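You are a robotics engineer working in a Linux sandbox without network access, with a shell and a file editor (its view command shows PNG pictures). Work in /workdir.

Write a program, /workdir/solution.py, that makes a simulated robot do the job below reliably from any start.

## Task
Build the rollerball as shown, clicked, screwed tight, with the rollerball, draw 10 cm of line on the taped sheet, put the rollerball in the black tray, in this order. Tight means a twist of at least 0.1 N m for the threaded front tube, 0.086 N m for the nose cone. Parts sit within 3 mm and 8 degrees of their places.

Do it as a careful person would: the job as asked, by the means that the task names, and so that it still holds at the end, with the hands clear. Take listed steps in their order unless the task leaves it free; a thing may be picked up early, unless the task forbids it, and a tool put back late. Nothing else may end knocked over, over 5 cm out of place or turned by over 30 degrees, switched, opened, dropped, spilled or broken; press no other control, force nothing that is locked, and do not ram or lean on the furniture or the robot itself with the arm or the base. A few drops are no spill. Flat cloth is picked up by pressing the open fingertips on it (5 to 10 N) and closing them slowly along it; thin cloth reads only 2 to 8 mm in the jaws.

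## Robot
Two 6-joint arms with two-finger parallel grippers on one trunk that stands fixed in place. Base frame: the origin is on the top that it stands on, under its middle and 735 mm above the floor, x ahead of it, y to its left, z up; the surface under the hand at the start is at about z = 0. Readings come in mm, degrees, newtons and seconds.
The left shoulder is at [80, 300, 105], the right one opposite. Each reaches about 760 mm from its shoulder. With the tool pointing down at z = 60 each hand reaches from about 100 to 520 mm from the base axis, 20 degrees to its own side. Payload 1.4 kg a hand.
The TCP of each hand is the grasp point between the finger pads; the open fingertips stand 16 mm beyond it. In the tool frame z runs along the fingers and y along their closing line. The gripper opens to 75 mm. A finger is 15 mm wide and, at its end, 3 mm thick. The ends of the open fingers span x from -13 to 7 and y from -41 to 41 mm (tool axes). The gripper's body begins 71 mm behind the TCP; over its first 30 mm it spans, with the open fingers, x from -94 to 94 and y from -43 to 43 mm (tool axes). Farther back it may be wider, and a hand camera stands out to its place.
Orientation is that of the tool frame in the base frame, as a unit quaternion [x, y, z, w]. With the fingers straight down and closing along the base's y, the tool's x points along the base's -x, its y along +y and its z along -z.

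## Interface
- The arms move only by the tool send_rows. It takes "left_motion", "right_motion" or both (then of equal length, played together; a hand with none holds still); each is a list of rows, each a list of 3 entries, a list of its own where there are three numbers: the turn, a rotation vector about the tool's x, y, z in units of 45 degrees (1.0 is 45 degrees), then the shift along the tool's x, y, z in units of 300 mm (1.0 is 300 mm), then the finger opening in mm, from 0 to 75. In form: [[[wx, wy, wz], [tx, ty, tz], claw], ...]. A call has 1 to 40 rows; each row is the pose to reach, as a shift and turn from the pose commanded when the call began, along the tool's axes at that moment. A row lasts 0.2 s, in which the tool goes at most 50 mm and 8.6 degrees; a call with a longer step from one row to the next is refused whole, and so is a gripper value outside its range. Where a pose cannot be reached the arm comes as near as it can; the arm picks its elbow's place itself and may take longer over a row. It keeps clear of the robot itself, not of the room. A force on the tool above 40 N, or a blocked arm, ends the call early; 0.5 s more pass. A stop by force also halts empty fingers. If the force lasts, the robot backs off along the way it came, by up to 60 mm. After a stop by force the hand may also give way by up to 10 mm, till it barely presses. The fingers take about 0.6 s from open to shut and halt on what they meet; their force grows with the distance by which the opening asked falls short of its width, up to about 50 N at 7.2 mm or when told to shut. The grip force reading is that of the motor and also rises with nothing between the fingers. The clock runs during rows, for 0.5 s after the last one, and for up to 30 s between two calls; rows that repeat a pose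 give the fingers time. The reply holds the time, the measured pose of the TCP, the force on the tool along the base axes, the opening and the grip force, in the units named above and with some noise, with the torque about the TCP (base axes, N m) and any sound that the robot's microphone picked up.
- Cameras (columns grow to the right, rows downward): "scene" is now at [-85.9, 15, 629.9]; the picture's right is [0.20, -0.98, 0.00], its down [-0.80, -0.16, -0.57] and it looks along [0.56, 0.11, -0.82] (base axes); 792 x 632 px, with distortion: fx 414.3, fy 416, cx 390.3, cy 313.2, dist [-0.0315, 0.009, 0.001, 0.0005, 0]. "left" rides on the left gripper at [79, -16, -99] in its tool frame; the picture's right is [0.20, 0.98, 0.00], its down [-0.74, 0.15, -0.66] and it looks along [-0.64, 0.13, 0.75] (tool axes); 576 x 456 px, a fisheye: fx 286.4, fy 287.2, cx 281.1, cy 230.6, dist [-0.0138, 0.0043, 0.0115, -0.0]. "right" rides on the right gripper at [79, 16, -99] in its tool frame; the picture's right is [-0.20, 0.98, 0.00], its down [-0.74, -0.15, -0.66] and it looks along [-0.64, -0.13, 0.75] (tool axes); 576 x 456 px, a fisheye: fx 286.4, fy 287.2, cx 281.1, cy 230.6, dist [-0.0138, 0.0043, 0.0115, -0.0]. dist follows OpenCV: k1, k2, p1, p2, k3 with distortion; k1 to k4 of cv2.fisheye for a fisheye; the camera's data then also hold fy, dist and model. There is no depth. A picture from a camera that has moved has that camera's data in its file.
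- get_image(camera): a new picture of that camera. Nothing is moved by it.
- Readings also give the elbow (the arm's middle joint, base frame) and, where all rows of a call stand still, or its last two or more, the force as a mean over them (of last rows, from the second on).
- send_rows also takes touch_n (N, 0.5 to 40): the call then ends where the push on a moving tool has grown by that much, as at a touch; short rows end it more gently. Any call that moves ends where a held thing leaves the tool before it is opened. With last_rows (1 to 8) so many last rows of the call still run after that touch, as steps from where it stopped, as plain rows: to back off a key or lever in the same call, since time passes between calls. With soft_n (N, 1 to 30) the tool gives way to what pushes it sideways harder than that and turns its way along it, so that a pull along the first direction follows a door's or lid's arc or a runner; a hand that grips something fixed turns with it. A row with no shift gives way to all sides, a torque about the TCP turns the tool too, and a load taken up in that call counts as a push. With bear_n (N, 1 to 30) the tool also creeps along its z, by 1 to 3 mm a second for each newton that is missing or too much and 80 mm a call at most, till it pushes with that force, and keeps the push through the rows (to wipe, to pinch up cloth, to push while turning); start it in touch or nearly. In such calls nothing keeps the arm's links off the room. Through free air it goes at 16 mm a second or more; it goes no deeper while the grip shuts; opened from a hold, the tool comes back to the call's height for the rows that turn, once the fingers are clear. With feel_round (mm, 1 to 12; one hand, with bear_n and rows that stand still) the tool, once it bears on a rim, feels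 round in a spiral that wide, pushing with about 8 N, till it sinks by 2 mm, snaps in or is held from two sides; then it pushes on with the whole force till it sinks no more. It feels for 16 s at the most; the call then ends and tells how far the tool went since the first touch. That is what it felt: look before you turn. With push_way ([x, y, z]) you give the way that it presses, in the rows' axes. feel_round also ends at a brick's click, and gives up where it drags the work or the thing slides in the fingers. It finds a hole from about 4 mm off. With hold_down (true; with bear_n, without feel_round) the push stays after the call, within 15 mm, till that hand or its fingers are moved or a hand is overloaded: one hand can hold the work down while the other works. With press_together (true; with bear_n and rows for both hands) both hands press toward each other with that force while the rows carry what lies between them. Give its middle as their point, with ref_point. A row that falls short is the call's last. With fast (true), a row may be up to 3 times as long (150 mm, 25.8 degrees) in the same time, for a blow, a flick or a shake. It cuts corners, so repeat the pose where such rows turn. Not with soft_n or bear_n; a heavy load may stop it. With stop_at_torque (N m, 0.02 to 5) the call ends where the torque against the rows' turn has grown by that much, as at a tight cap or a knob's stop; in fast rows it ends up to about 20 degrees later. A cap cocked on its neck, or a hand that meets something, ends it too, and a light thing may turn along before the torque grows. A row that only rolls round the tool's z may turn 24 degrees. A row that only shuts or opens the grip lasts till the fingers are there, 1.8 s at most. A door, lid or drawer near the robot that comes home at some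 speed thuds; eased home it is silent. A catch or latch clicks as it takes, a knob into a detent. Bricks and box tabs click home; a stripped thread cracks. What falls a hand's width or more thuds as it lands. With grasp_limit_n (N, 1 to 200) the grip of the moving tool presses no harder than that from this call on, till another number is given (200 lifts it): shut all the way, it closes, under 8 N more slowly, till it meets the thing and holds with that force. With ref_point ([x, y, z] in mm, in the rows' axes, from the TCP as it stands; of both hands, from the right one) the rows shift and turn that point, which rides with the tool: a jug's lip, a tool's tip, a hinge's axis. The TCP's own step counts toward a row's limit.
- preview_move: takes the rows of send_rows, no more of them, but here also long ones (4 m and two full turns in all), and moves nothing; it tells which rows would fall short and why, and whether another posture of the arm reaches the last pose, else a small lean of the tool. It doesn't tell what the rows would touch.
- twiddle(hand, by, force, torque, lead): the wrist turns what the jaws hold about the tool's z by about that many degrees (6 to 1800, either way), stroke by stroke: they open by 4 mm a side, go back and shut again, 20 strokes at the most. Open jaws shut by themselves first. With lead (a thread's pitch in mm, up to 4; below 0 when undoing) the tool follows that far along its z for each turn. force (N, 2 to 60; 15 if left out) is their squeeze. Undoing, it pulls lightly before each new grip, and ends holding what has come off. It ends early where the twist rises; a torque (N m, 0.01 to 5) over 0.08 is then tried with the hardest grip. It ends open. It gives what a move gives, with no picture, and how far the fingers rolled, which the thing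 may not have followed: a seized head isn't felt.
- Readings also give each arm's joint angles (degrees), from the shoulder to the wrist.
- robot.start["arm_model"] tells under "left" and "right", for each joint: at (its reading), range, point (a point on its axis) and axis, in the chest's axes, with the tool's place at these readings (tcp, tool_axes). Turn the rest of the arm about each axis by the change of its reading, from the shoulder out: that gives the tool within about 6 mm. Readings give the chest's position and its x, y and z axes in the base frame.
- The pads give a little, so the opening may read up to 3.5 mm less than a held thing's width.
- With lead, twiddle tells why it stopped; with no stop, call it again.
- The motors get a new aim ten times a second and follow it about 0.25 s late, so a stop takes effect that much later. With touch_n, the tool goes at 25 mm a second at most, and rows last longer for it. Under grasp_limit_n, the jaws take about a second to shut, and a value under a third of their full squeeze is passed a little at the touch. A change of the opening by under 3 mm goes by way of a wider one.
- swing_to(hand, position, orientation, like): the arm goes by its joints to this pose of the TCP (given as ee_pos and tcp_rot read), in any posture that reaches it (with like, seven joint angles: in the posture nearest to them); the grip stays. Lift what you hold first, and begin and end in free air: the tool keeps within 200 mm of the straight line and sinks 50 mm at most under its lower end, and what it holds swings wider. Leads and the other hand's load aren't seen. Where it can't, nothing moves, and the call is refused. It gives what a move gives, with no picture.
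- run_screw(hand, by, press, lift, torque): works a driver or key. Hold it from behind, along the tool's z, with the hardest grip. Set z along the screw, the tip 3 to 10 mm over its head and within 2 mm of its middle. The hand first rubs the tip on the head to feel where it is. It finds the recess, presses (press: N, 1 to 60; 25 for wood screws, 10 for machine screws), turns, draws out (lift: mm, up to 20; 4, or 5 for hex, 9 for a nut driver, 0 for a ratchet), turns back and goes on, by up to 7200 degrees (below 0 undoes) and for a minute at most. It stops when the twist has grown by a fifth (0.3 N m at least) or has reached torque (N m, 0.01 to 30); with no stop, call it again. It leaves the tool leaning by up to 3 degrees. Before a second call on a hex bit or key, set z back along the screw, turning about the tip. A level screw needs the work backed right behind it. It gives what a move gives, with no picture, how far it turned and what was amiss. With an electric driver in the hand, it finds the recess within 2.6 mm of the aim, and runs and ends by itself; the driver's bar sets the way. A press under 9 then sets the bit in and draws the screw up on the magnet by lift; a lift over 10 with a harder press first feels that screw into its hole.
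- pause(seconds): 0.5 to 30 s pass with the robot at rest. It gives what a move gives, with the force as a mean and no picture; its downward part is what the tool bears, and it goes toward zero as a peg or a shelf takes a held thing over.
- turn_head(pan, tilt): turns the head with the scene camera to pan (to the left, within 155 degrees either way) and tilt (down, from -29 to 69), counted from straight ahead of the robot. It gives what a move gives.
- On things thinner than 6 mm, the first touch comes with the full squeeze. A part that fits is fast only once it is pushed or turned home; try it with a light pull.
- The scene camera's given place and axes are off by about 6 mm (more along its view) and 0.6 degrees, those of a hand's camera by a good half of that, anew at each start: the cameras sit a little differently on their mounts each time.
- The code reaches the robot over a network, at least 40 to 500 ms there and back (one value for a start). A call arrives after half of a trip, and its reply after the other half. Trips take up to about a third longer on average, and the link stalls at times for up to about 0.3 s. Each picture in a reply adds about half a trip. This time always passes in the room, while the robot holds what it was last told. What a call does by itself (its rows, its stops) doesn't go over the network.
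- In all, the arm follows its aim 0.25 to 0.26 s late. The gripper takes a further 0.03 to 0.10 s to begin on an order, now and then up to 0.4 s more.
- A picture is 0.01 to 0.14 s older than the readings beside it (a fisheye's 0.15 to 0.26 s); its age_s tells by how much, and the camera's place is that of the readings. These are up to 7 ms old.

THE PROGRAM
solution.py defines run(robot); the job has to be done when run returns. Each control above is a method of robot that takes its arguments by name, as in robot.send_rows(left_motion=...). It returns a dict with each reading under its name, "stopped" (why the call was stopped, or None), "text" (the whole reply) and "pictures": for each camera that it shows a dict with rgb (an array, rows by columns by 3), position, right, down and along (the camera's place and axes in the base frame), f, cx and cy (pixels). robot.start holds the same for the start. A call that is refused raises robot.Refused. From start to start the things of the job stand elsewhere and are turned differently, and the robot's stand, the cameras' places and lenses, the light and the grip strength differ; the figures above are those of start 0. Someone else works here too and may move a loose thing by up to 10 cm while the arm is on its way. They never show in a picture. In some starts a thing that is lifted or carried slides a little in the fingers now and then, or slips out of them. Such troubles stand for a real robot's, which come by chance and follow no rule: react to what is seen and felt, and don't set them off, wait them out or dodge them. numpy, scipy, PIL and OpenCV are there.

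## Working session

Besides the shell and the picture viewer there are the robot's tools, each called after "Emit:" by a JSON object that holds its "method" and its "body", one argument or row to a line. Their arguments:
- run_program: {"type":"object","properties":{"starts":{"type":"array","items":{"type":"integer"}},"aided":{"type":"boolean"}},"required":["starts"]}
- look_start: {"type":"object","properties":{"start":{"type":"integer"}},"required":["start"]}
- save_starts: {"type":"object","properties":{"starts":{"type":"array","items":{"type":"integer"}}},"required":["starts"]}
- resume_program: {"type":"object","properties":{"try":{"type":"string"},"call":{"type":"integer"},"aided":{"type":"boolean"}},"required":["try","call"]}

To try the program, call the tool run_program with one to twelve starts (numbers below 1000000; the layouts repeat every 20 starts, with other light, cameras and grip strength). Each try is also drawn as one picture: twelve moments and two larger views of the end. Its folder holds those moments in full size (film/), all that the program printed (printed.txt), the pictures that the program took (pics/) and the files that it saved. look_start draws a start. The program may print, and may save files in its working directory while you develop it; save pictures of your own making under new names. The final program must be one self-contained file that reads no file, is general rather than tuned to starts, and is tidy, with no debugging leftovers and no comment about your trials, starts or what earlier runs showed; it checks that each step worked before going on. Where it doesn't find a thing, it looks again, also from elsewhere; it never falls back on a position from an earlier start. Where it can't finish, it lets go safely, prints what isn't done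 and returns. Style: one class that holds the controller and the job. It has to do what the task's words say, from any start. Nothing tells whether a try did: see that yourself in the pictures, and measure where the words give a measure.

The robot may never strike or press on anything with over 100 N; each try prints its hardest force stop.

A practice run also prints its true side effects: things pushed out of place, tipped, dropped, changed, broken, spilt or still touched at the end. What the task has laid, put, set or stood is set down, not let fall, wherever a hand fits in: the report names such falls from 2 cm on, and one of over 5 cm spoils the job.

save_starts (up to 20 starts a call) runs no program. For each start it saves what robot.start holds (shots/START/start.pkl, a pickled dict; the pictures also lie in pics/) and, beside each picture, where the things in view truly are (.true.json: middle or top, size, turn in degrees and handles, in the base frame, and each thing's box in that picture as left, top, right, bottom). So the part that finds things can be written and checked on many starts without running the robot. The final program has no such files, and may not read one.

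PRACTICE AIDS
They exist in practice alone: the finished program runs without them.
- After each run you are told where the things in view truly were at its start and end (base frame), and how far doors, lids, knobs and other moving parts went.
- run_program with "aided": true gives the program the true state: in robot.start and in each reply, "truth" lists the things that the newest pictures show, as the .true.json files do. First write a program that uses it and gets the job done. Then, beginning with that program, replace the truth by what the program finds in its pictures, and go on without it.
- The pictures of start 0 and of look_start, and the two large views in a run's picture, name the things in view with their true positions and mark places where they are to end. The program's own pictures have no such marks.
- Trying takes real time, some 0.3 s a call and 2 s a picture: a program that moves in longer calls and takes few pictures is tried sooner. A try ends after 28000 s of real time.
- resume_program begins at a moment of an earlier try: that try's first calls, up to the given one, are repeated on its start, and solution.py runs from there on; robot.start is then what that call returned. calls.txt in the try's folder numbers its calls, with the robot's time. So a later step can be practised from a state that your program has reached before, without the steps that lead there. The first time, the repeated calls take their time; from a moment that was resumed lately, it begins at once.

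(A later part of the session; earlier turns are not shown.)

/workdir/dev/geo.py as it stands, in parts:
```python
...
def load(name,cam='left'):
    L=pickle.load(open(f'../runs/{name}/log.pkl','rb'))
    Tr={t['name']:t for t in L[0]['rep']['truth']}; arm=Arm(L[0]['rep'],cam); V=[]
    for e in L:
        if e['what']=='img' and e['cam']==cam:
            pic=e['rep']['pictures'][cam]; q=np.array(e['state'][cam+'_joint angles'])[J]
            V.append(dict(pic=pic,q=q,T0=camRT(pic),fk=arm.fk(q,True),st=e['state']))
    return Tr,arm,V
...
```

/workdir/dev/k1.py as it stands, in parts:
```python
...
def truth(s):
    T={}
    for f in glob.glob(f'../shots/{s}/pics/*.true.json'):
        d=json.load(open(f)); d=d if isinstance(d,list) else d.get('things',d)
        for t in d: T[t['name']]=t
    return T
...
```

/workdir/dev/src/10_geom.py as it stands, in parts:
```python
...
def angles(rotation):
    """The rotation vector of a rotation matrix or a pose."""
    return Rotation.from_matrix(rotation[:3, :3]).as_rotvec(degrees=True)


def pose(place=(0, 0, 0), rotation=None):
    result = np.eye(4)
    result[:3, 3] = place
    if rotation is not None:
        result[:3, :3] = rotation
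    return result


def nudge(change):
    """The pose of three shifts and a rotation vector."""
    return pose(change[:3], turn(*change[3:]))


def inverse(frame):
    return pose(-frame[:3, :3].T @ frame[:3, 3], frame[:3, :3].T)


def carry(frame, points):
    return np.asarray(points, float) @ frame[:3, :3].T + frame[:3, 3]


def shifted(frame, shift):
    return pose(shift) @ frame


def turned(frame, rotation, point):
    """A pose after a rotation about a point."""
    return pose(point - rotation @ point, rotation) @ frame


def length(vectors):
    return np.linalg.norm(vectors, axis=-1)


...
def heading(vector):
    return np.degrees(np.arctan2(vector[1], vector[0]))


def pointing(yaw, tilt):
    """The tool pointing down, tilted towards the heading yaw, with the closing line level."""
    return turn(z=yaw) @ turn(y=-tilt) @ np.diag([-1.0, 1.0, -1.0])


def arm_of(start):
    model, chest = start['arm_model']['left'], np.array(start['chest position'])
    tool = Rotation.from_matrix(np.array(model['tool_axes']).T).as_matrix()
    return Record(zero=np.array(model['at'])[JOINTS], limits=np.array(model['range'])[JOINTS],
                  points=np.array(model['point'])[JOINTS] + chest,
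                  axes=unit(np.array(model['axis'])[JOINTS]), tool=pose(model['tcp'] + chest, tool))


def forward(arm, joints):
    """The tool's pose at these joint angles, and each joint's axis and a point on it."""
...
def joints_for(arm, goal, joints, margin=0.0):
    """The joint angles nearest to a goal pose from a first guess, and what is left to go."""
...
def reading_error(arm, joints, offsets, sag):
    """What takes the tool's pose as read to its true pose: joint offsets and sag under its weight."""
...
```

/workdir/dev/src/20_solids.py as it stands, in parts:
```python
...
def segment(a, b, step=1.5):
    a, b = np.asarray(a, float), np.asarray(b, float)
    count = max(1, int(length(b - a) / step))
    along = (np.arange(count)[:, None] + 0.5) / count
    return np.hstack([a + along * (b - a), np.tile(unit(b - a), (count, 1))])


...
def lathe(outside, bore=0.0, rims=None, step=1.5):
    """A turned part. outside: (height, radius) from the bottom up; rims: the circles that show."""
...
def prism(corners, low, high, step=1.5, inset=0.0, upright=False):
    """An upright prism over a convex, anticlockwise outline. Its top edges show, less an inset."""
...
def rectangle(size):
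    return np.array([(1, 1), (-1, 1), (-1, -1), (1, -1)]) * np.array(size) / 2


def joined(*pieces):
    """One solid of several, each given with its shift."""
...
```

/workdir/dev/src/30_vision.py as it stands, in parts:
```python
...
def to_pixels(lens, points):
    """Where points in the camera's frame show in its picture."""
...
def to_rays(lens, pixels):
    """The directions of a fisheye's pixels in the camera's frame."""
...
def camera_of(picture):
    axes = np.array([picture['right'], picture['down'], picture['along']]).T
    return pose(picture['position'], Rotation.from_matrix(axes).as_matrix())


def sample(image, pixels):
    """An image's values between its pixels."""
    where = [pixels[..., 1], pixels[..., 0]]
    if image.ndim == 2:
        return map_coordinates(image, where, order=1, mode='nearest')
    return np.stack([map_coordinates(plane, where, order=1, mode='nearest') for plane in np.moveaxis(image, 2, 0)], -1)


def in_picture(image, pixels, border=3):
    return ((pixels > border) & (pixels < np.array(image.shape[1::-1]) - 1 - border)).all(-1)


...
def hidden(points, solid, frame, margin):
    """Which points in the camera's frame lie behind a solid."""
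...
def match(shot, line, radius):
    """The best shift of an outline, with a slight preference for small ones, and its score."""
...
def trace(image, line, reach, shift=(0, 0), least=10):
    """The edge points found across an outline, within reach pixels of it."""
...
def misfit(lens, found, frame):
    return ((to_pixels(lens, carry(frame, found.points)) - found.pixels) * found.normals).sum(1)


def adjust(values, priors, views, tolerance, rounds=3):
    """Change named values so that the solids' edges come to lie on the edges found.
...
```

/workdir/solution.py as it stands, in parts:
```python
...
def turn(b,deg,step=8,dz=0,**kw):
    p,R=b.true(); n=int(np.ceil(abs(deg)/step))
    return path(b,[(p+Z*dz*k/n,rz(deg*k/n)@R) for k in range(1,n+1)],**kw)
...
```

View /workdir/v/a.png

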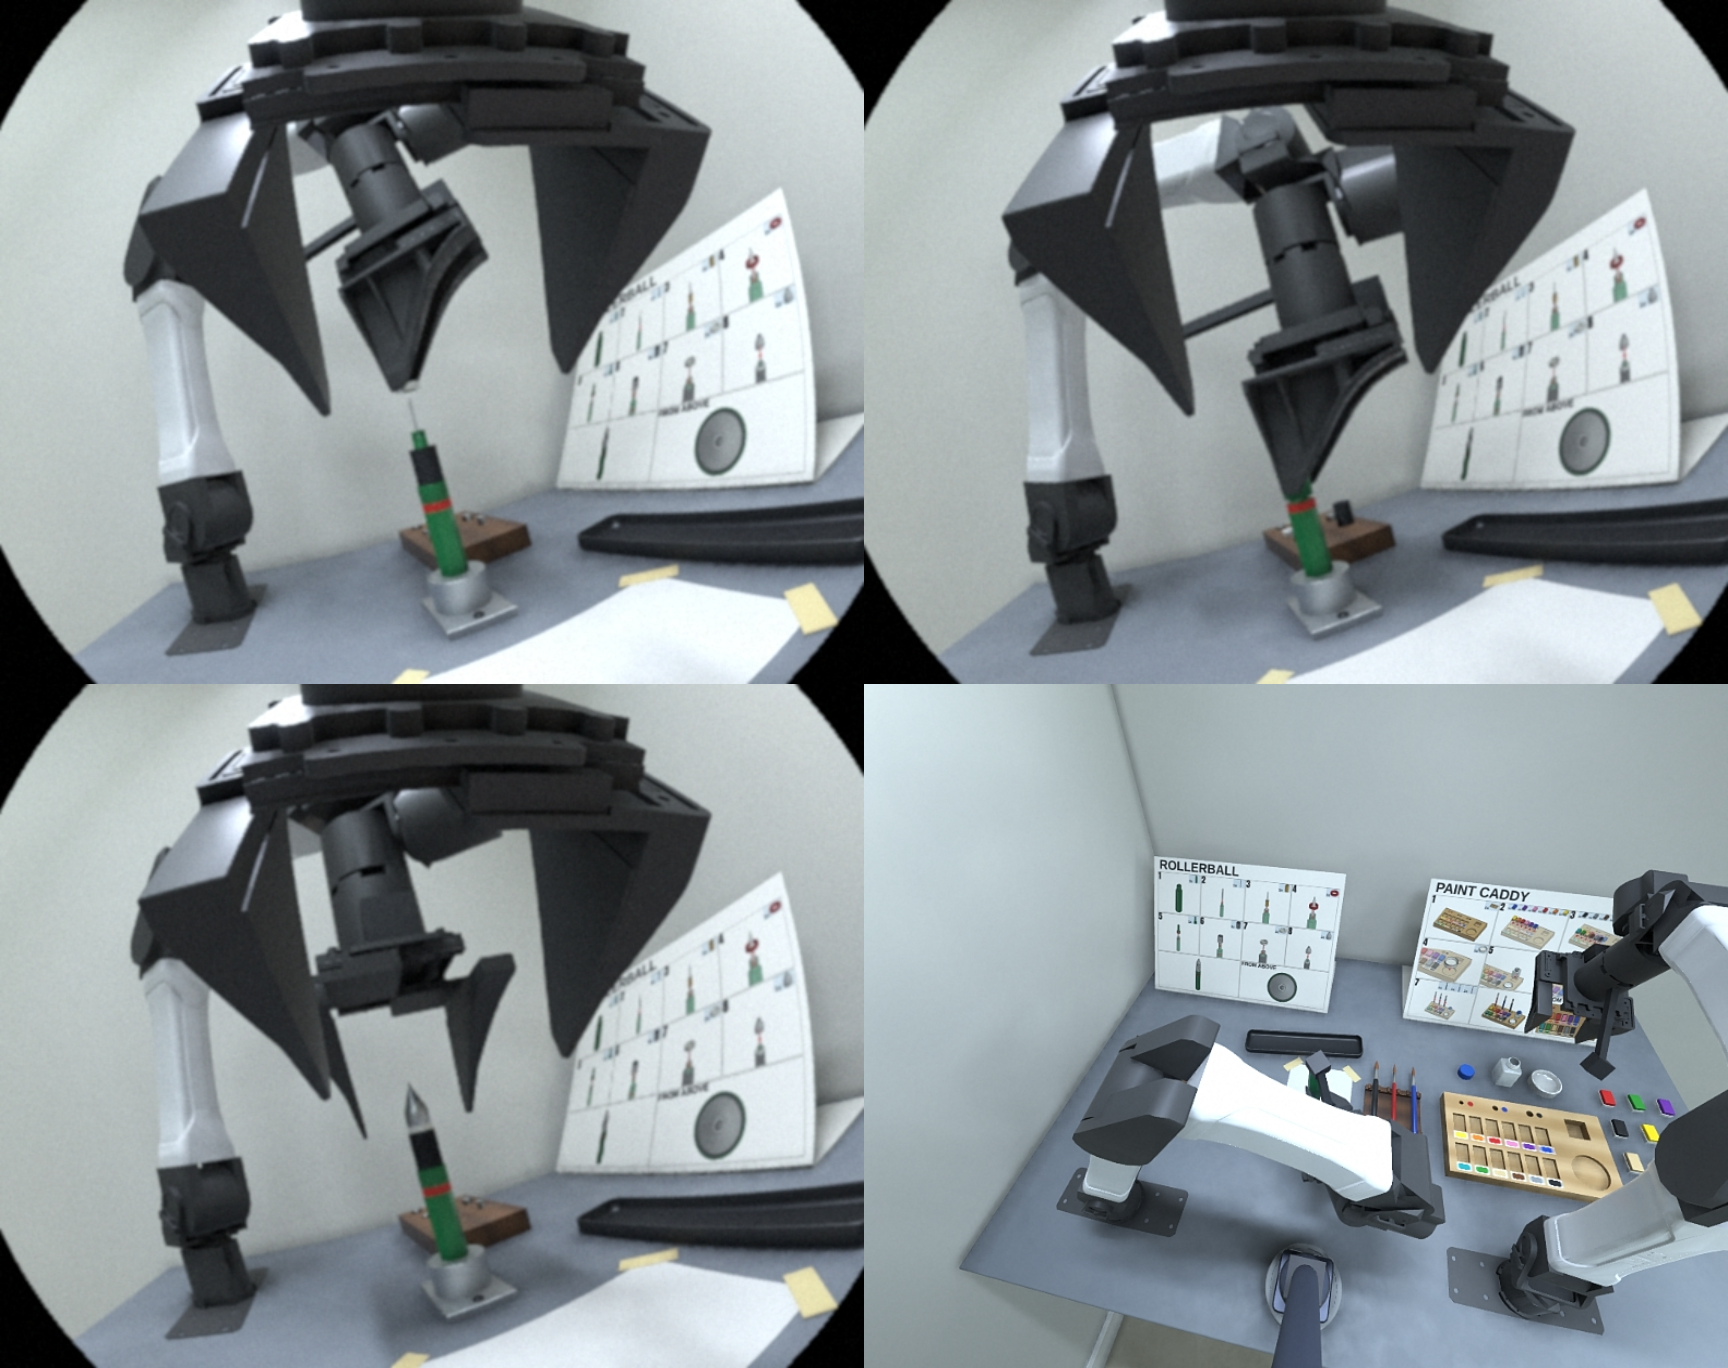

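```bash
cd /workdir/dev; cat > src/25_things.py <<'EOF'
def fingers(gap):
    """The fingers at an opening, and the gripper's body, in the tool's frame."""
    back = np.array([(6.5, 2.8, 15.0), (6.75, 7.35, -11.5), (6.6, 25.9, -55.7)])
    front = np.array([(-4.4, 0.0, 16.0), (-17.5, 0.2, 2.3), (-50.0, 2.5, -33.2)])

    def edges(eye):
        found = []
        for side in (-1, 1):
            for line in (back, front) if side * eye[1] < gap / 2 - 6 else (back,):
                line = (line + [0, gap / 2, 0]) * [1, side, 1]
                found += [segment(a + (b - a) / 8, b - (b - a) / 8, 2) for a, b in zip(line, line[1:])]
            found.append(segment((7, side * (gap / 2 + 0.6), 14.7), (7, side * (gap / 2 + 1.2), 14.7), 0.19))
        return np.vstack(found)

    def holds(points, margin):
        x, out, z = points[..., 0], np.abs(points[..., 1]) - gap / 2, points[..., 2]
        finger = ((z < 15.5 + margin) & (x < 6.6 + margin) & (out > -margin)
                  & (x > np.interp(z, (-66, -33, 2, 16), (-90, -50, -17.5, -4.4)) - margin)
                  & (out < np.interp(z, back[::-1, 2], back[::-1, 1]) + margin))
        return finger | ((z < margin - 62) & (x < 28 + margin) & (x > -94 - margin) & (out < 30 + margin))

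    return Record(edges=edges, holds=holds, middle=np.array([-20, 0, -40.0]), reach=100.0)


# ---------------------------------------------------------------- the things of the job

SHEET_SIZE, BOARD_SIZE, TRAY_SIZE = (176, 125, 0.1), (170, 95, 26), (245, 55, 16)
SHEET = prism(rectangle(SHEET_SIZE[:2]), 0, SHEET_SIZE[2], step=3, inset=22)
BOARD = prism(rectangle(BOARD_SIZE[:2]), 0, BOARD_SIZE[2], step=3, inset=3)
TRAY = prism(rectangle(TRAY_SIZE[:2]), 0, TRAY_SIZE[2], step=3, inset=14)
SCREW_HEAD = lathe([(6.7, 3.85), (8.05, 3.85)], rims=[(8.05, 3.85)])
HOLDER = joined((prism(rectangle((48.5, 74.5)), 0, 6.7, step=2, inset=1), (0, 0, 0)),
                (lathe([(6.7, 20.75), (33.1, 20.75)], step=2), (0, 0, 0)),
                (SCREW_HEAD, (0, 30, 0)), (SCREW_HEAD, (0, -30, 0)))
HEXAGON = [10.39 * turn(z=angle)[:2, 0] for angle in range(0, 360, 60)]
BARREL = joined((prism(HEXAGON, 0, 75, upright=True), (0, 0, 0)),
                (lathe([(75, 7.2), (91, 7.2)], 5.55, rims=[(91, 7.2), (91, 5.55)], step=1), (0, 0, 0)))
BARREL_FOOT, BARREL_LENGTH, PEN_LENGTH = 8, 91, 155


def part(name, outside, bore, place, grip, mouth, seat, rims=None, turns=0, tilt=10):
    """A part of the pen.

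    place: where it stands, in the board's frame; grip: how far up it the fingertips hold it.
    Heights along the pen: its lower end meets the rim that it must pass at mouth, and ends at seat.
    """
    return Record(name=name, solid=lathe(outside, bore, rims, step=1), place=place, grip=grip, mouth=mouth,
                  seat=seat, turns=turns, tilt=tilt, height=outside[-1][0], radius=max(r for _, r in outside))


PARTS = [
    part('ink refill', [(0, 2.3), (9, 2.3), (9.01, 3), (100, 3), (104, 1.2), (124, 1.2), (125, 0.4)], 0,
         (-66, 26, 5), grip=76, mouth=91, seat=30, rims=[(0, 2.3), (9.01, 3)], tilt=15),
    part('brass weight', [(0, 4.8), (20, 4.8)], 3.2, (66, -26, 26), grip=15, mouth=155, seat=70, tilt=13),
    part('red band', [(0, 10.3), (6, 10.3)], 7.5, (-66, -26, 26), grip=3.5, mouth=91, seat=75),
    part('threaded front tube', [(0, 10.3), (12, 10.3), (13.5, 5.1), (51, 5.1)], 3.4, (-22, 26, 26),
         grip=5.5, mouth=155, seat=81, turns=4, tilt=12),
    part('black grip sleeve', [(0, 9.6), (26, 9.6)], 5.5, (22, 26, 26), grip=12, mouth=132, seat=94, tilt=12),
    part('white ring', [(0, 8.8), (5, 8.8)], 5.5, (-22, -26, 26), grip=3.3, mouth=132, seat=120),
    part('nose cone', [(0, 8.8), (8, 8.8), (25, 2.7)], 1.3, (22, -26, 26), grip=4.5, mouth=155, seat=124.5,
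         rims=[(0, 8.8), (25, 2.7), (25, 1.3)], turns=4.5, tilt=12),
]


EOF
cat > src/35_search.py <<'EOF'
def overhead(shot, camera, xs, ys, z):
    """A shot's colours as seen from above on a level grid, and where it shows that grid."""
    grid = np.stack(np.broadcast_arrays(xs[:, None], ys, z), -1)
    points = carry(inverse(camera), grid)
    pixels = to_pixels(shot.lens, points)
    shown = in_picture(shot.image, pixels) & (sample(shot.free, pixels / 4) > 0.99)
    return sample(shot.image, pixels), shown


def free_pixels(lens, shape, gap, eye):
    """Where a picture, at a quarter of its size, shows neither the gripper nor the lens's dark rim."""
    rays = to_rays(lens, np.moveaxis(np.mgrid[:shape[0]:4, :shape[1]:4][::-1], 0, -1))
    covered = hidden(400 * rays.reshape(-1, 3), fingers(gap), inverse(eye), 1.5).reshape(rays.shape[:2])
    return (~covered & (rays[..., 2] > 0.5)).astype(np.float32)


def best_rectangle(mask, shown, size, step):
    """The rectangle that a mask fills best and that has least of it around: score, cell and heading."""
    best, side = (0.0, np.zeros(2), 0.0), int(length(np.array(mask.shape)))
    planes = np.stack([mask & shown, shown], -1).astype(np.float32)
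    inner, outer = ([int(extent / step + more) | 1 for extent in size[1::-1]] for more in (-1, 8))
    for yaw in range(0, 180, 3):
        warp = cv2.getRotationMatrix2D((mask.shape[1] / 2, mask.shape[0] / 2), -yaw, 1)
        warp[:, 2] += (side - np.array(mask.shape[::-1])) / 2
        upright = cv2.warpAffine(planes, warp, (side, side))
        inside = cv2.boxFilter(upright, -1, inner, normalize=False)
        around = cv2.boxFilter(upright, -1, outer, normalize=False) - inside
        area, band = np.prod(inner), np.prod(outer) - np.prod(inner)
        score = (inside[..., 0] / np.maximum(inside[..., 1], 0.8 * area)
                 - (around[..., 0] + 0.25 * (band - around[..., 1])) / band)
        if score.max() > best[0]:
            row, column = np.unravel_index(score.argmax(), score.shape)
            best = score.max(), (cv2.invertAffineTransform(warp) @ [column, row, 1])[::-1], yaw
    return best


def tones(colours, table):
    """How bright, how red and how green colours are beside the table's, as logarithms."""
    red, green, blue = np.moveaxis(np.log((colours + 8) / (table + 8)), -1, 0)
    return Record(light=(red + green + blue) / 3, warm=red - blue, green=green - (red + blue) / 2)


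EOF
cat > src/40_job.py <<'EOF'
# ---------------------------------------------------------------- the job

class Job:
    def __init__(self, robot):
        self.robot = robot
        self.arm = arm_of(robot.start)
        self.note(robot.start)
        self.opening = 75.0
        self.mount = inverse(self.read) @ camera_of(robot.start['pictures']['left'])
        self.values = {'offsets': np.zeros(6), 'sag': np.zeros(3), 'mount': np.zeros(6)}
        self.slack = np.zeros(6)
        self.bodies = {}
        self.built = []

    # ------------------------------------------------------------ moving

    def note(self, reply):
        self.reply = reply
        self.read = pose(reply['left_ee_pos'], Rotation.from_quat(reply['left_tcp_rot']).as_matrix())
        self.joints = np.array(reply['left_joint angles'])[JOINTS]
        self.gap = reply['left_finger_gap']

    def error(self, joints):
        return reading_error(self.arm, joints, self.values['offsets'] + self.slack, self.values['sag'])

    def tool(self):
        """The tool's true pose, as far as it is known."""
        return self.error(self.joints) @ self.read

    def azimuth(self, point):
        return heading(point[:2] - self.arm.points[0, :2])

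    def posture(self, goal):
        """The joint angles for a pose of the tool, or None if it is out of reach."""
        azimuth = self.azimuth(goal[:3, 3])
        roll = (heading(goal[:3, 1]) - 90 - azimuth + 180) % 360 - 180
        joints = np.array([-azimuth, 10, 100, 60, 90, np.clip(roll, -110, 110)])
        for _ in range(2):
            joints, short = joints_for(self.arm, inverse(self.error(joints)) @ goal, joints, margin=1.5)
        return joints if short < 0.5 else None

    def leaning(self, goal):
        """A pose, tilted outwards about the fingertips as far as the arm needs to reach it."""
        tips = carry(goal, TIPS)
        for extra in range(0, 60, 2):
            result = turned(goal, turn(*turn(z=self.azimuth(tips)) @ [0, -extra, 0]), tips)
            if self.posture(result) is not None:
                return result
        raise RuntimeError('a place is out of reach')

    def send(self, poses, **options):
        """Lead the tool through true poses and let it come to rest. Tells if it was stopped."""
        rows, joints = [], self.joints
        for goal in poses:
            joints = joints_for(self.arm, inverse(self.error(joints)) @ goal, joints)[0]
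            step = inverse(self.error(joints) @ self.read) @ goal
            rows.append([(angles(step) / 45).tolist(), (step[:3, 3] / 300).tolist(), self.opening])
        self.note(self.robot.send_rows(left_motion=rows + rows[-1:], **options))
        return bool(self.reply['stopped'])

    def move(self, goal, stride=30, **options):
        """Go straight to a pose."""
        start = self.tool()
        shift, rotation = goal[:3, 3] - start[:3, 3], angles(goal @ inverse(start))
        count = int(max(length(shift) / stride, length(rotation) / 7)) + 1
        return self.send([pose(start[:3, 3] + k * shift, turn(*k * rotation) @ start[:3, :3])
                          for k in np.arange(1, count + 1) / count], **options)

    def settle(self, goal, tolerance=0.4):
        """Go straight to a pose, and make up for what the soft joints fall short."""
        for _ in range(6):
            if length(carry(goal, TIPS) - carry(self.tool(), TIPS)) < tolerance \
                    and length(angles(goal @ inverse(self.tool()))) < 2 * tolerance:
                return
            if self.move(goal):
                return

    def travel(self, goal):
        """Go to a pose through free air, turning the joints evenly."""
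        end = self.posture(goal)
        if end is None:
            raise RuntimeError('a place is out of reach')
        count = int(np.abs(end - self.joints).sum() / 4) + 2
        path = [self.error(joints) @ forward(self.arm, joints)[0]
                for joints in np.linspace(self.joints, end, count)]
        poses, last = [], self.tool()
        for here, ahead in zip(path, path[1:]):
            if length(ahead[:3, 3] - last[:3, 3]) > 38 or length(angles(ahead @ inverse(last))) > 7.5:
                poses.append(last := here)
        poses.append(goal)
        for first in range(0, len(poses), 22):
            if self.send(poses[first:first + 22]):
                return

    def rise(self, height):
        """Go straight up until the fingertips are at a height."""
        tool = self.tool()
        missing = height - carry(tool, TIPS)[2]
        if missing > 2:
            self.move(self.leaning(shifted(tool, missing * UP)))

    def fly(self, goal):
        """Go to a pose over everything on the table, and come down to it from above."""
        self.rise(SAFE_HEIGHT)
        self.travel(self.leaning(shifted(goal, max(0, SAFE_HEIGHT - carry(goal, TIPS)[2]) * UP)))
        self.settle(self.leaning(goal), 3)

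    def lower(self, goal, touch=6, stage=10):
        """Feel down to a pose in stages. Tells if it got there."""
        stalls = 0
        while stalls < 2:
            height = self.tool()[2, 3] - goal[2, 3]
            if height < 0.5:
                return True
            stopped = self.move(shifted(goal, max(0, height - stage) * UP), touch_n=touch)
            sunk = height - self.tool()[2, 3] + goal[2, 3]
            stalls = stalls + (1 if stopped else 0.4) if sunk < 0.3 else 0
        return False

    def set_fingers(self, opening, force=200):
        self.opening = float(opening)
        row = [[0, 0, 0], [0, 0, 0], self.opening]
        self.note(self.robot.send_rows(left_motion=[row] * 3, grasp_limit_n=force))

    # ------------------------------------------------------------ seeing

    def look(self):
        picture = self.robot.get_image(camera='left')['pictures']['left']
        shot = Record(name=object(), lens=picture, image=picture['rgb'].astype(np.float32), maps=None,
                      read=self.read, joints=self.joints, gap=self.gap)
        self.values[shot.name] = self.slack
        return shot

    def place(self, name, solid, anchor, spread, held=False, margin=0.8):
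        """Say where a thing is thought to be, and how sure that is along and about its own axes."""
        self.values[name] = np.zeros(6)
        self.bodies[name] = Record(solid=solid, anchor=anchor, spread=np.maximum(spread, 0.01),
                                   held=held, margin=margin)

    def local(self, name, values=None):
        """A thing's pose in the base's frame, or in the tool's if it is held."""
        return self.bodies[name].anchor @ nudge((values or self.values)[name])

    def frame(self, name):
        return self.tool() @ self.local(name) if self.bodies[name].held else self.local(name)

    def eye(self, values):
        """The camera's pose in the tool's frame."""
        return self.mount @ nudge(values['mount'])

    def camera(self, shot, values):
        error = reading_error(self.arm, shot.joints, values['offsets'] + values[shot.name], values['sag'])
        return error @ shot.read @ self.eye(values)

    def frames(self, shot, names, values):
        """The poses of things in a shot's camera."""
        hand, world = inverse(self.eye(values)), inverse(self.camera(shot, values))
        return {name: (hand if self.bodies[name].held else world) @ self.local(name, values) for name in names}

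    def outline(self, shot, name):
        self.place('fingers', fingers(shot.gap), np.eye(4), 0, held=True)
        frames = self.frames(shot, self.bodies, self.values)
        blockers = [(body.solid, frames[other], body.margin) for other, body in self.bodies.items()
                    if other not in (name, 'sheet', 'tray')]
        return outline(shot, self.bodies[name].solid, frames[name], blockers)

    def fit(self, shots, names, radius=0, calibrate=False):
        """Fit things to shots, from up to radius pixels off. Tells which share of each one's edges fits."""
        priors = {shot.name: (np.zeros(6), JOINT_SLACK) for shot in shots}
        priors.update({name: (np.zeros(6), self.bodies[name].spread) for name in names if name != 'fingers'})
        if calibrate:
            priors.update(CALIBRATION)
        for reach in (7, 4, 2, 1.5) if calibrate and radius else (3, 2, 1.5):
            views = []
            for shot in shots:
                lines = {name: self.outline(shot, name) for name in names}
                found = {name: trace(shot.image, line, reach, match(shot, line, radius)[0] if radius else (0, 0))
                         for name, line in lines.items()}
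                views.append(Record(lens=shot.lens, found=found, names=[shot.name, *names, *CALIBRATION],
                                    frames=lambda values, shot=shot: self.frames(shot, names, values)))
            adjust(self.values, priors, views, reach / 3)
            radius = 0
        self.slack = self.values[shots[-1].name]
        frames = views[-1].frames(self.values)
        return {name: (np.abs(misfit(shot.lens, found[name], frames[name])) < 0.7).sum()
                / max(len(lines[name].points), 15) for name in names}

    def from_above(self, shot, z, step):
        """The table around the arm in a shot: its grid, its tones and where it shows."""
        eye = self.eye(self.values)
        shot.free = free_pixels(shot.lens, shot.image.shape, shot.gap, eye)
        camera = self.camera(shot, self.values)
        xs, ys = np.arange(60, 580, step), np.arange(-380, 380, step) + camera[1, 3]
        colours, shown = overhead(shot, camera, xs, ys, z)
        near = length(np.stack(np.broadcast_arrays(xs[:, None], ys), -1) - camera[:2, 3]) < 300
        return xs, ys, tones(colours, np.median(colours[shown & near], 0)), shown

    def spot_rectangle(self, shot, size, colour):
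        """The pose of a flat thing of a size and a colour in a shot, or None."""
        xs, ys, tone, shown = self.from_above(shot, size[2], 3.0)
        score, cell, yaw = best_rectangle(colour(tone), shown, size, 3.0)
        print('   rectangle', size, round(float(score), 2))
        return pose((xs[0] + 3 * cell[0], ys[0] + 3 * cell[1], 0), turn(z=yaw)) if score > 0.62 else None

    def lookouts(self, places):
        """Shots from high over one place after another."""
        for x, y in places:
            self.rise(SAFE_HEIGHT)
            self.travel(self.leaning(pose((x, y, SAFE_HEIGHT + 14), pointing(min(self.azimuth((x, y)), 20), 8))))
            yield self.look()

    def find_sheet(self):
        for shot in self.lookouts([(250, 130), (220, 280), (220, 0), (330, 200), (160, 200), (300, 40)]):
            frame = self.spot_rectangle(shot, SHEET_SIZE, lambda tone: (tone.light > 0.25) & (tone.warm < 0.3))
            if frame is not None:
                self.place('sheet', SHEET, frame, (30, 30, 1.5, 0, 0, 10))
                if self.fit([shot], ['sheet', 'fingers'], radius=22, calibrate=True)['sheet'] > 0.5:
                    return shot
        raise RuntimeError('the taped sheet was not found')

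    def spot_holder(self, shot):
        """Look for the green barrel in its holder. Tells if it was found."""
        xs, ys, tone, shown = self.from_above(shot, 65, 1.5)
        count, _, stats, middles = cv2.connectedComponentsWithStats(((tone.green > 0.22) & shown).astype(np.uint8))
        blobs = [(xs[0] + 1.5 * middles[k, 1], ys[0] + 1.5 * middles[k, 0], 0)
                 for k in np.argsort(-stats[:, 4])[1:5] if stats[k, 4] > 80]
        table, best = self.frame('sheet')[2, 3], (0, None)
        for blob, yaw in ((blob, yaw) for blob in blobs for yaw in range(0, 180, 10)):
            frame = pose(blob + table * UP, turn(z=yaw))
            self.place('holder', HOLDER, frame, 0)
            line = self.outline(shot, 'holder')
            if len(line.points) > 80:
                best = max(best, (match(shot, line, 14)[1], frame), key=lambda pair: pair[0])
        print('   holder', blobs, best[0])
        if best[1] is not None:
            self.place('holder', HOLDER, best[1], (30, 30, 1.5, 0, 0, 10), margin=0.3)
            self.place('pen', BARREL, best[1] @ pose(BARREL_FOOT * UP), 0)
            self.bodies['pen'].spread[:2] = 30
            if self.fit([shot], ['holder', 'pen'], radius=14)['holder'] > 0.4:
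                return True
        for name in ('holder', 'pen'):
            self.bodies.pop(name, None)
        return False

    def stand_pen(self):
        """The pen as built so far stands in its holder, where it can lean a little."""
        lean = self.values['pen'] if self.built else np.zeros(6)
        solid = joined((BARREL, (0, 0, 0)), *((part.solid, seat * UP) for part, seat in self.built))
        self.place('pen', solid, self.frame('holder') @ pose(BARREL_FOOT * UP), (0.4, 0.4, 0.2, 1, 1, 4))
        self.values['pen'] = lean

    def fix(self, name):
        """From now on a thing is taken to stay where it was found."""
        body = self.bodies[name]
        self.place(name, body.solid, self.frame(name), 0, margin=body.margin)

    def calibrate(self):
        """Find the sheet and the barrel, and learn the arm's errors by looking at them from all round."""
        shots = [self.find_sheet()]
        sheet = self.frame('sheet')[:3, 3]
        around = [sheet[:2] + shift for shift in ((-20, 100), (-60, 160), (40, 160), (-60, 0), (0, -80))]
        if not self.spot_holder(shots[0]) and not any(self.spot_holder(shot) for shot in self.lookouts(around)):
            raise RuntimeError('the barrel was not found')
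        names = ['sheet', 'holder', 'fingers']
        for name, back, height, yaw, tilt, opening in CALIBRATION_VIEWS:
            point = self.frame(name)[:3, 3]
            azimuth = self.azimuth(point)
            self.opening = float(opening)
            self.travel(self.leaning(pose(point + turn(z=azimuth + yaw) @ [-back, 0, height],
                                          pointing(azimuth + yaw, tilt))))
            shots.append(self.look())
            self.values[shots[-1].name] = np.zeros(6)
            self.stand_pen()
            self.fit(shots[-1:], names, radius=22, calibrate=True)
            self.fit(shots, names, calibrate=True)
        self.fix('sheet')
        self.fix('holder')
        self.stand_pen()
        self.table = self.frame('holder')[2, 3]

    def run(self):
        self.calibrate()


def run(robot):
    Job(robot).run()
EOF
cat >> src/25_things.py <<'EOF'
TIPS = np.array([0.5, 0, 14])  # where the fingertips hold a part, in the tool's frame
SAFE_HEIGHT = 182  # fingertips at this height pass over the pen
JOINT_SLACK = 0.2  # by how much a joint may be off its calibration
CALIBRATION = {'offsets': (np.zeros(6), (0.01, 1.5, 1.5, 1.5, 1.5, 1.5)), 'sag': (np.full(3, 0.2), 0.3),
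               'mount': (np.zeros(6), (3, 3, 3, 0.3, 0.3, 0.3))}
CALIBRATION_VIEWS = [  # over what, how far short of it, how high, yaw and tilt of the tool, opening
    ('sheet', 20, 150, 0, 5, 75), ('sheet', 20, 110, -75, 0, 50), ('sheet', 0, 110, -90, -25, 25),
    ('sheet', 20, 130, 70, 0, 25), ('holder', 70, 160, 30, 30, 50), ('holder', 0, 160, 70, 0, 75),
    ('holder', 0, 160, -70, 0, 20), ('holder', 0, 160, 0, 0, 35), ('holder', 0, 200, 0, 12, 20)]


EOF
cat > hook.py <<'EOF'


# ================= dev hooks
import pickle, sys, os, time, traceback
np.set_printoptions(precision=2, suppress=True, linewidth=200)
class Tap:
    def __init__(s, r): s.r=r; s.log=[('start',{},r.start)]; s.start=r.start; s.Refused=r.Refused; s.truth={t['name']:t for t in r.start.get('truth',[])}
    def __getattr__(s, name):
        def f(**kw):
            rep=getattr(s.r,name)(**kw); s.log.append((name,kw,rep))
            if name=='get_image': s.truth.update({t['name']:t for t in rep.get('truth',[])})
            return rep
        return f
def overlay(job, shot, names, tag):
    im=(255*(shot.image[...,::-1]/255)**0.75).astype(np.uint8); k=2
    im=cv2.resize(im,None,fx=k,fy=k,interpolation=cv2.INTER_CUBIC)
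    for n in names:
        for u in job.outline(shot,n).pixels:
            x,y=np.int32(((u+.5)*k-.5).round()); im[y,x]=(255,0,255) if n not in ('sheet','holder','pen','board','tray','fingers') else (0,0,255) if n!='pen' else (0,255,255)
    im=np.ascontiguousarray(im[::-1,::-1]); cv2.putText(im,tag,(300,900),0,0.6,(0,255,255),1)
    job.nfit=getattr(job,'nfit',0)+1; cv2.imwrite(f'fit_{job.nfit:03d}.jpg',im,[1,92])
class Dev(Job):
    def fit(self, shots, names, *a, **kw):
        r=Job.fit(self,shots,names,*a,**kw)
        if len(shots)==1:
            tag=' '.join(f'{n.split()[-1]} {v:.2f}' for n,v in r.items()); overlay(self,shots[-1],names,tag)
            print(f'  fit{self.nfit} c{len(self.robot.log)-1}',tag,'slack',self.slack)
        return r
    def calibrate(self):
        Job.calibrate(self)
        print('CAL',*(self.values[k] for k in CALIBRATION),'holder',self.frame('holder')[:3,3],angles(self.frame('holder'))[2].round(1),'sheet',self.frame('sheet')[:3,3])
def run(robot):
    tap=Tap(robot); job=Dev(tap)
    try: MAIN(job)
    finally:
        print('calls',len(tap.log),'pics',sum(e[0]=='get_image' for e in tap.log),'t',job.reply['time'],'cpu',round(time.process_time()))
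        if not getattr(robot,'replay',0): pickle.dump(tap.log,open('log.pkl','wb'))
MAIN=lambda job: job.run()
EOF
cat > mk.sh <<'EOF'
#!/bin/bash
# dev build: sources + hooks (+ extra files)
cd /workdir/dev; cat src/*.py hook.py "$@" > /workdir/solution.py
EOF
cat > y1.py <<'EOF'
def MAIN(job):
    job.calibrate()
    B=job.frame('holder')[:2,3]
    for s in job.lookouts([B+d for d in ((0,130),(60,60),(-60,130),(60,170),(60,-60))]): pass
EOF
cat > rp.py <<'EOF'
"""replay: python3 rp.py RUN  -> runs /workdir/solution.py against the pictures of a logged run"""
import sys,glob,pickle,os,runpy
d=glob.glob(f'/workdir/runs/{sys.argv[1]}*')[0]; L=pickle.load(open(d+'/log.pkl','rb'))
class R:
    replay=1; Refused=type('Refused',(Exception,),{})
    def __init__(s): s.start=L[0][2]; s.i=1
    def get_image(s,camera):
        while L[s.i][0]!='get_image': s.i+=1
        s.i+=1; s.sync(); return L[s.i-1][2]
    def sync(s):
        j=s.i-1
        while L[j][0]=='get_image': j-=1
        import inspect
        f=inspect.currentframe()
        while f is not None:
            o=f.f_locals.get('self')
            if hasattr(o,'note'): o.note(L[j][2]); break
            f=f.f_back
    def send_rows(s,**kw):
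        if L[s.i][0]!='get_image': s.i+=1
        j=s.i-1
        while L[j][0]=='get_image': j-=1
        return L[j][2]
    pause=send_rows
os.makedirs('/workdir/v/rp',exist_ok=True); os.chdir('/workdir/v/rp'); os.system('rm -f fit_*')
runpy.run_path('/workdir/solution.py')['run'](R())
EOF
cat > fits.py <<'EOF'
"""python3 fits.py RUN|rp "[numbers]" [halfwidth [zoom [cy]]]"""
import sys,glob,cv2,numpy as np
d='/workdir/v/rp' if sys.argv[1]=='rp' else glob.glob(f'/workdir/runs/{sys.argv[1]}*')[0]
w=int(sys.argv[3]) if len(sys.argv)>3 else 0; k=float(sys.argv[4]) if len(sys.argv)>4 else (1 if w else .5); cy=int(sys.argv[5]) if len(sys.argv)>5 else 600
ims=[]
for i in eval(sys.argv[2]):
    im=cv2.imread(f'{d}/fit_{i:03d}.jpg')
    if im is None: continue
    if w: y=min(cy-w,912-2*w); im=im[y:y+2*w,590-w:590+w]
    im=cv2.resize(im,None,fx=k,fy=k,interpolation=cv2.INTER_AREA if k<1 else cv2.INTER_NEAREST); cv2.putText(im,str(i),(4,18),0,.6,(0,255,255),2); ims.append(im)
n=max(1,1800//ims[0].shape[1])
while len(ims)%n and len(ims)>n: ims.append(ims[0]*0)
cv2.imwrite('/workdir/v/a.png',np.vstack([np.hstack(ims[i:i+n]) for i in range(0,len(ims),n)]))
EOF
./mk.sh y1.py; python3 -c "import runpy; runpy.run_path('/workdir/solution.py')"
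```

```text
(no output)
```

Emit:
{"method": "run_program", "body": {
  "starts": [17],
  "aided": true
}}

```text
start 17: the program crashed; ended at 5 s after 3 calls; force stops 0; side effects: none; picture: runs/020_start17/film.png
truly, at the start (base frame, mm): brass balance weight middle [296.0, 263.0, 36.0], turned -88.0 degrees; red band middle [292.0, 395.0, 29.0], turned -88.0 degrees; black grip sleeve middle [347.0, 309.0, 39.0], turned -88.0 degrees; white ring middle [294.0, 351.0, 29.0], turned -88.0 degrees; ink refill middle [344.0, 397.0, 68.0], turned -88.0 degrees; threaded front tube middle [346.0, 353.0, 52.0], turned -88.0 degrees; nose cone middle [295.0, 307.0, 39.0], turned -88.0 degrees; rollerball middle [270.0, 160.0, 54.0], turned -90.0 degrees; taped sheet middle [290.0, 25.0, 0.0], its own corners [[202.0, 87.0, 0.0], [202.0, -37.0, 0.0], [378.0, -37.0, 0.0], [378.0, 87.0, 0.0]], 100% lying open; tray top [425.0, 72.0, 4.0], turned -83.0 degrees; square water flask middle [420.0, -330.0, 31.0], turned -90.0 degrees; flask cap middle [420.0, -260.0, 8.0], turned -90.0 degrees; pen parts board middle [320.0, 330.0, 18.0], turned -88.0 degrees; mixing dish middle [420.0, -410.0, 9.0], turned -90.0 degrees; paint caddy middle [275.0, -340.0, 14.0], turned -90.0 degrees; medium blue brush middle [323.0, -152.0, 18.0], turned -90.0 degrees
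truly, at the end (base frame, mm): brass balance weight middle [296.0, 263.0, 36.0], turned -88.0 degrees; red band middle [292.0, 395.0, 29.0], turned -88.0 degrees; black grip sleeve middle [347.0, 309.0, 39.0], turned -88.0 degrees; white ring middle [294.0, 351.0, 29.0], turned -88.0 degrees; ink refill middle [344.0, 397.0, 68.0], turned -88.0 degrees; threaded front tube middle [346.0, 353.0, 52.0], turned -88.0 degrees; nose cone middle [295.0, 307.0, 39.0], turned -88.0 degrees; rollerball middle [270.0, 160.0, 54.0], turned -90.0 degrees; taped sheet middle [290.0, 25.0, 0.0], its own corners [[202.0, 87.0, 0.0], [202.0, -37.0, 0.0], [378.0, -37.0, 0.0], [378.0, 87.0, 0.0]], 100% lying open; tray top [425.0, 72.0, 4.0], turned -83.0 degrees; square water flask middle [420.0, -330.0, 31.0], turned -90.0 degrees; flask cap middle [420.0, -260.0, 8.0], turned -90.0 degrees; mixing dish middle [420.0, -410.0, 9.0], turned -90.0 degrees; paint caddy middle [275.0, -340.0, 14.0], turned -90.0 degrees; medium blue brush middle [323.0, -152.0, 18.0], turned -90.0 degrees; thin red brush middle [323.0, -116.0, 17.0], turned -90.0 degrees
   rectangle (176, 125, 0.1) 0.62
  fit1 c3 sheet 1.00 fingers 0.93 slack [ 0.   -0.01 -0.01 -0.01  0.02 -0.  ]
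   holder [(np.float64(328.525069637883), np.float64(349.50442318967987), 0), (np.float64(273.96902654867256), np.float64(164.00333856424547), 0), (np.float64(487.566037735849), np.float64(338.4246943832469), 0)] 0.6155171394348145
calls 4 pics 1 t 4.2 cpu 2
Traceback (most recent call last):
  File "solution.py", line 796, in run
    try: MAIN(job)
         ~~~~^^^^^
  File "solution.py", line 802, in MAIN
    job.calibrate()
    ~~~~~~~~~~~~~^^
  File "solution.py", line 792, in calibrate
    Job.calibrate(self)
    ~~~~~~~~~~~~~^^^^^^
  File "solution.py", line 738, in calibrate
    if not self.spot_holder(shots[0]) and not any(self.spot_holder(shot) for shot in self.lookouts(around)):
           ~~~~~~~~~~~~~~~~^^^^^^^^^^
  File "solution.py", line 714, in spot_holder
    self.bodies['pen'].spread[:2] = 30
    ~~~~~~~~~~~~~~~~~~~~~~~~~^^^^
TypeError: 'numpy.float64' object does not support item assignment
```

```bash
cd /workdir/dev; python3 - <<'EOF'
s=open('src/40_job.py').read()
s=s.replace("""            self.place('pen', BARREL, best[1] @ pose(BARREL_FOOT * UP), 0)
            self.bodies['pen'].spread[:2] = 30
            if self.fit([shot], ['holder', 'pen'], radius=14)['holder'] > 0.4:
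                return True
        for name in ('holder', 'pen'):
            self.bodies.pop(name, None)
""","""            if self.fit([shot], ['holder'], radius=14)['holder'] > 0.4:
                return True
        self.bodies.pop('holder', None)
""")
s=s.replace("spread=np.maximum(spread, 0.01)","spread=np.maximum(spread, np.full(6, 0.01))")
open('src/40_job.py','w').write(s)
EOF
./mk.sh y1.py; cat > f10.py <<'EOF'
import runpy,pickle,glob,sys,numpy as np,cv2
G=runpy.run_path('/workdir/solution.py'); globals().update(G)
L=pickle.load(open(glob.glob(f'/workdir/runs/{sys.argv[1]}*')[0]+'/log.pkl','rb'))
class R:
    start=L[0][2]
    def get_image(s,camera): return L[s.i][2]
r=R(); job=Job(r); r.i=[i for i,e in enumerate(L) if e[0]=='get_image'][0]; job.note(L[r.i-1][2]); sh=job.look()
xs,ys,tone,shown=job.from_above(sh,0,1.5)
f=lambda a:cv2.cvtColor((np.clip(a*128+128,0,255)*shown).astype(np.uint8)[::-1,::-1],cv2.COLOR_GRAY2BGR)
a=np.hstack([f(tone.light),f(tone.warm),f(tone.green)]); b=np.zeros((456,a.shape[1],3),np.uint8); b[:,:576]=sh.image[::-1,::-1,::-1]
cv2.imwrite('/workdir/v/a.png',np.vstack([a,b]))
for p in ((290,25),(320,330),(425,72),(200,200)):
    i,j=np.argmin(abs(xs-p[0])),np.argmin(abs(ys-p[1])); print(p,tone.light[i,j],tone.warm[i,j],tone.green[i,j])
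EOF
python3 f10.py 020
```

```text
Traceback (most recent call last):
  File "/workdir/dev/f10.py", line 3, in <module>
    L=pickle.load(open(glob.glob(f'/workdir/runs/{sys.argv[1]}*')[0]+'/log.pkl','rb'))
                  ~~~~^^^^^^^^^^^^^^^^^^^^^^^^^^^^^^^^^^^^^^^^^^^^^^^^^^^^^^^^^^^^^^^
FileNotFoundError: [Errno 2] No such file or directory: '/workdir/runs/020_start17/log.pkl'
```

View /workdir/v/a.png

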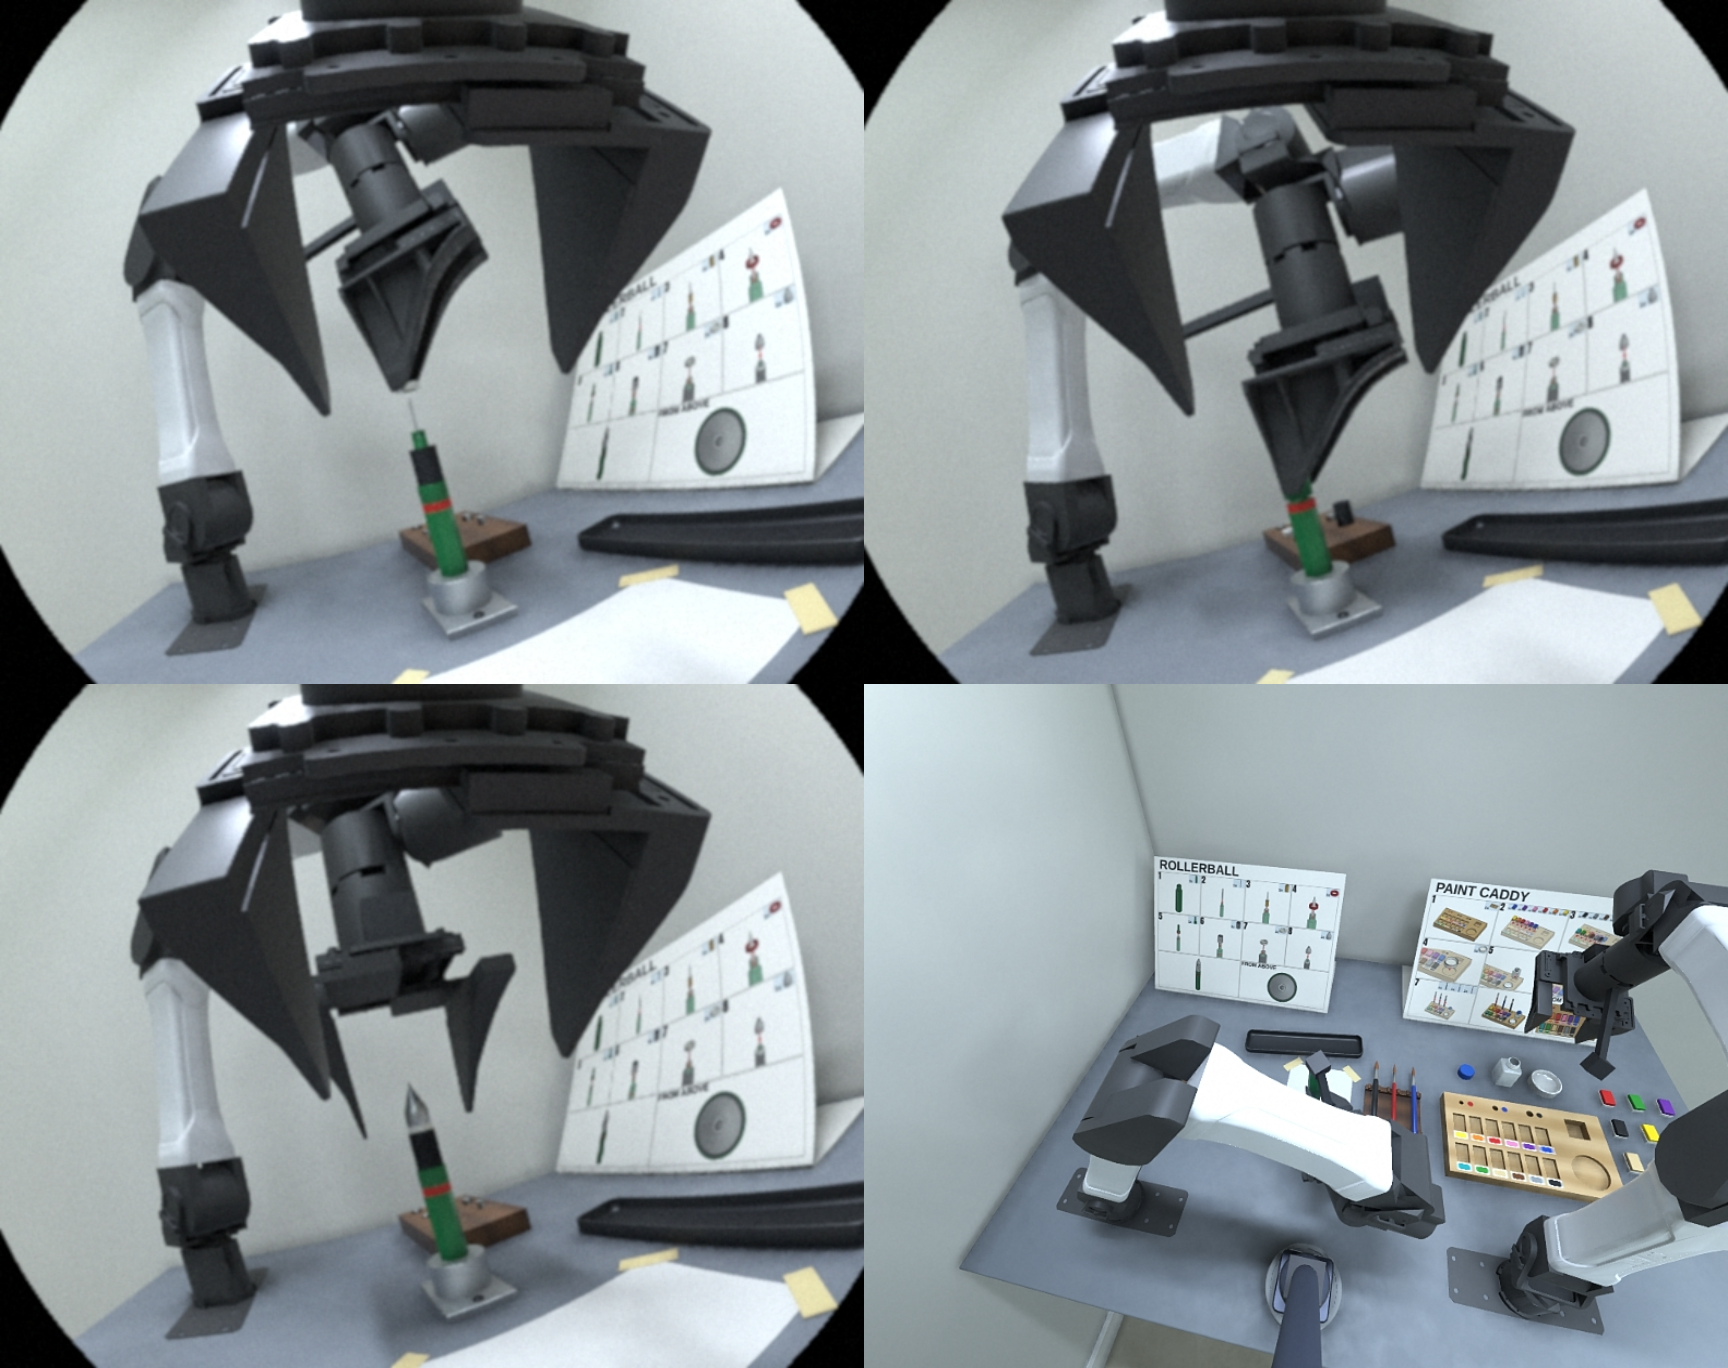

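```bash
cd /workdir/dev; sed -i "s/if not getattr(robot,'replay',0):/if type(robot).__name__!='R':/" hook.py; ./mk.sh y1.py; ls ../runs/020_start17
```

```text
calls.txt
film
film.png
fit_001.jpg
pics
printed.txt
solution.py
```

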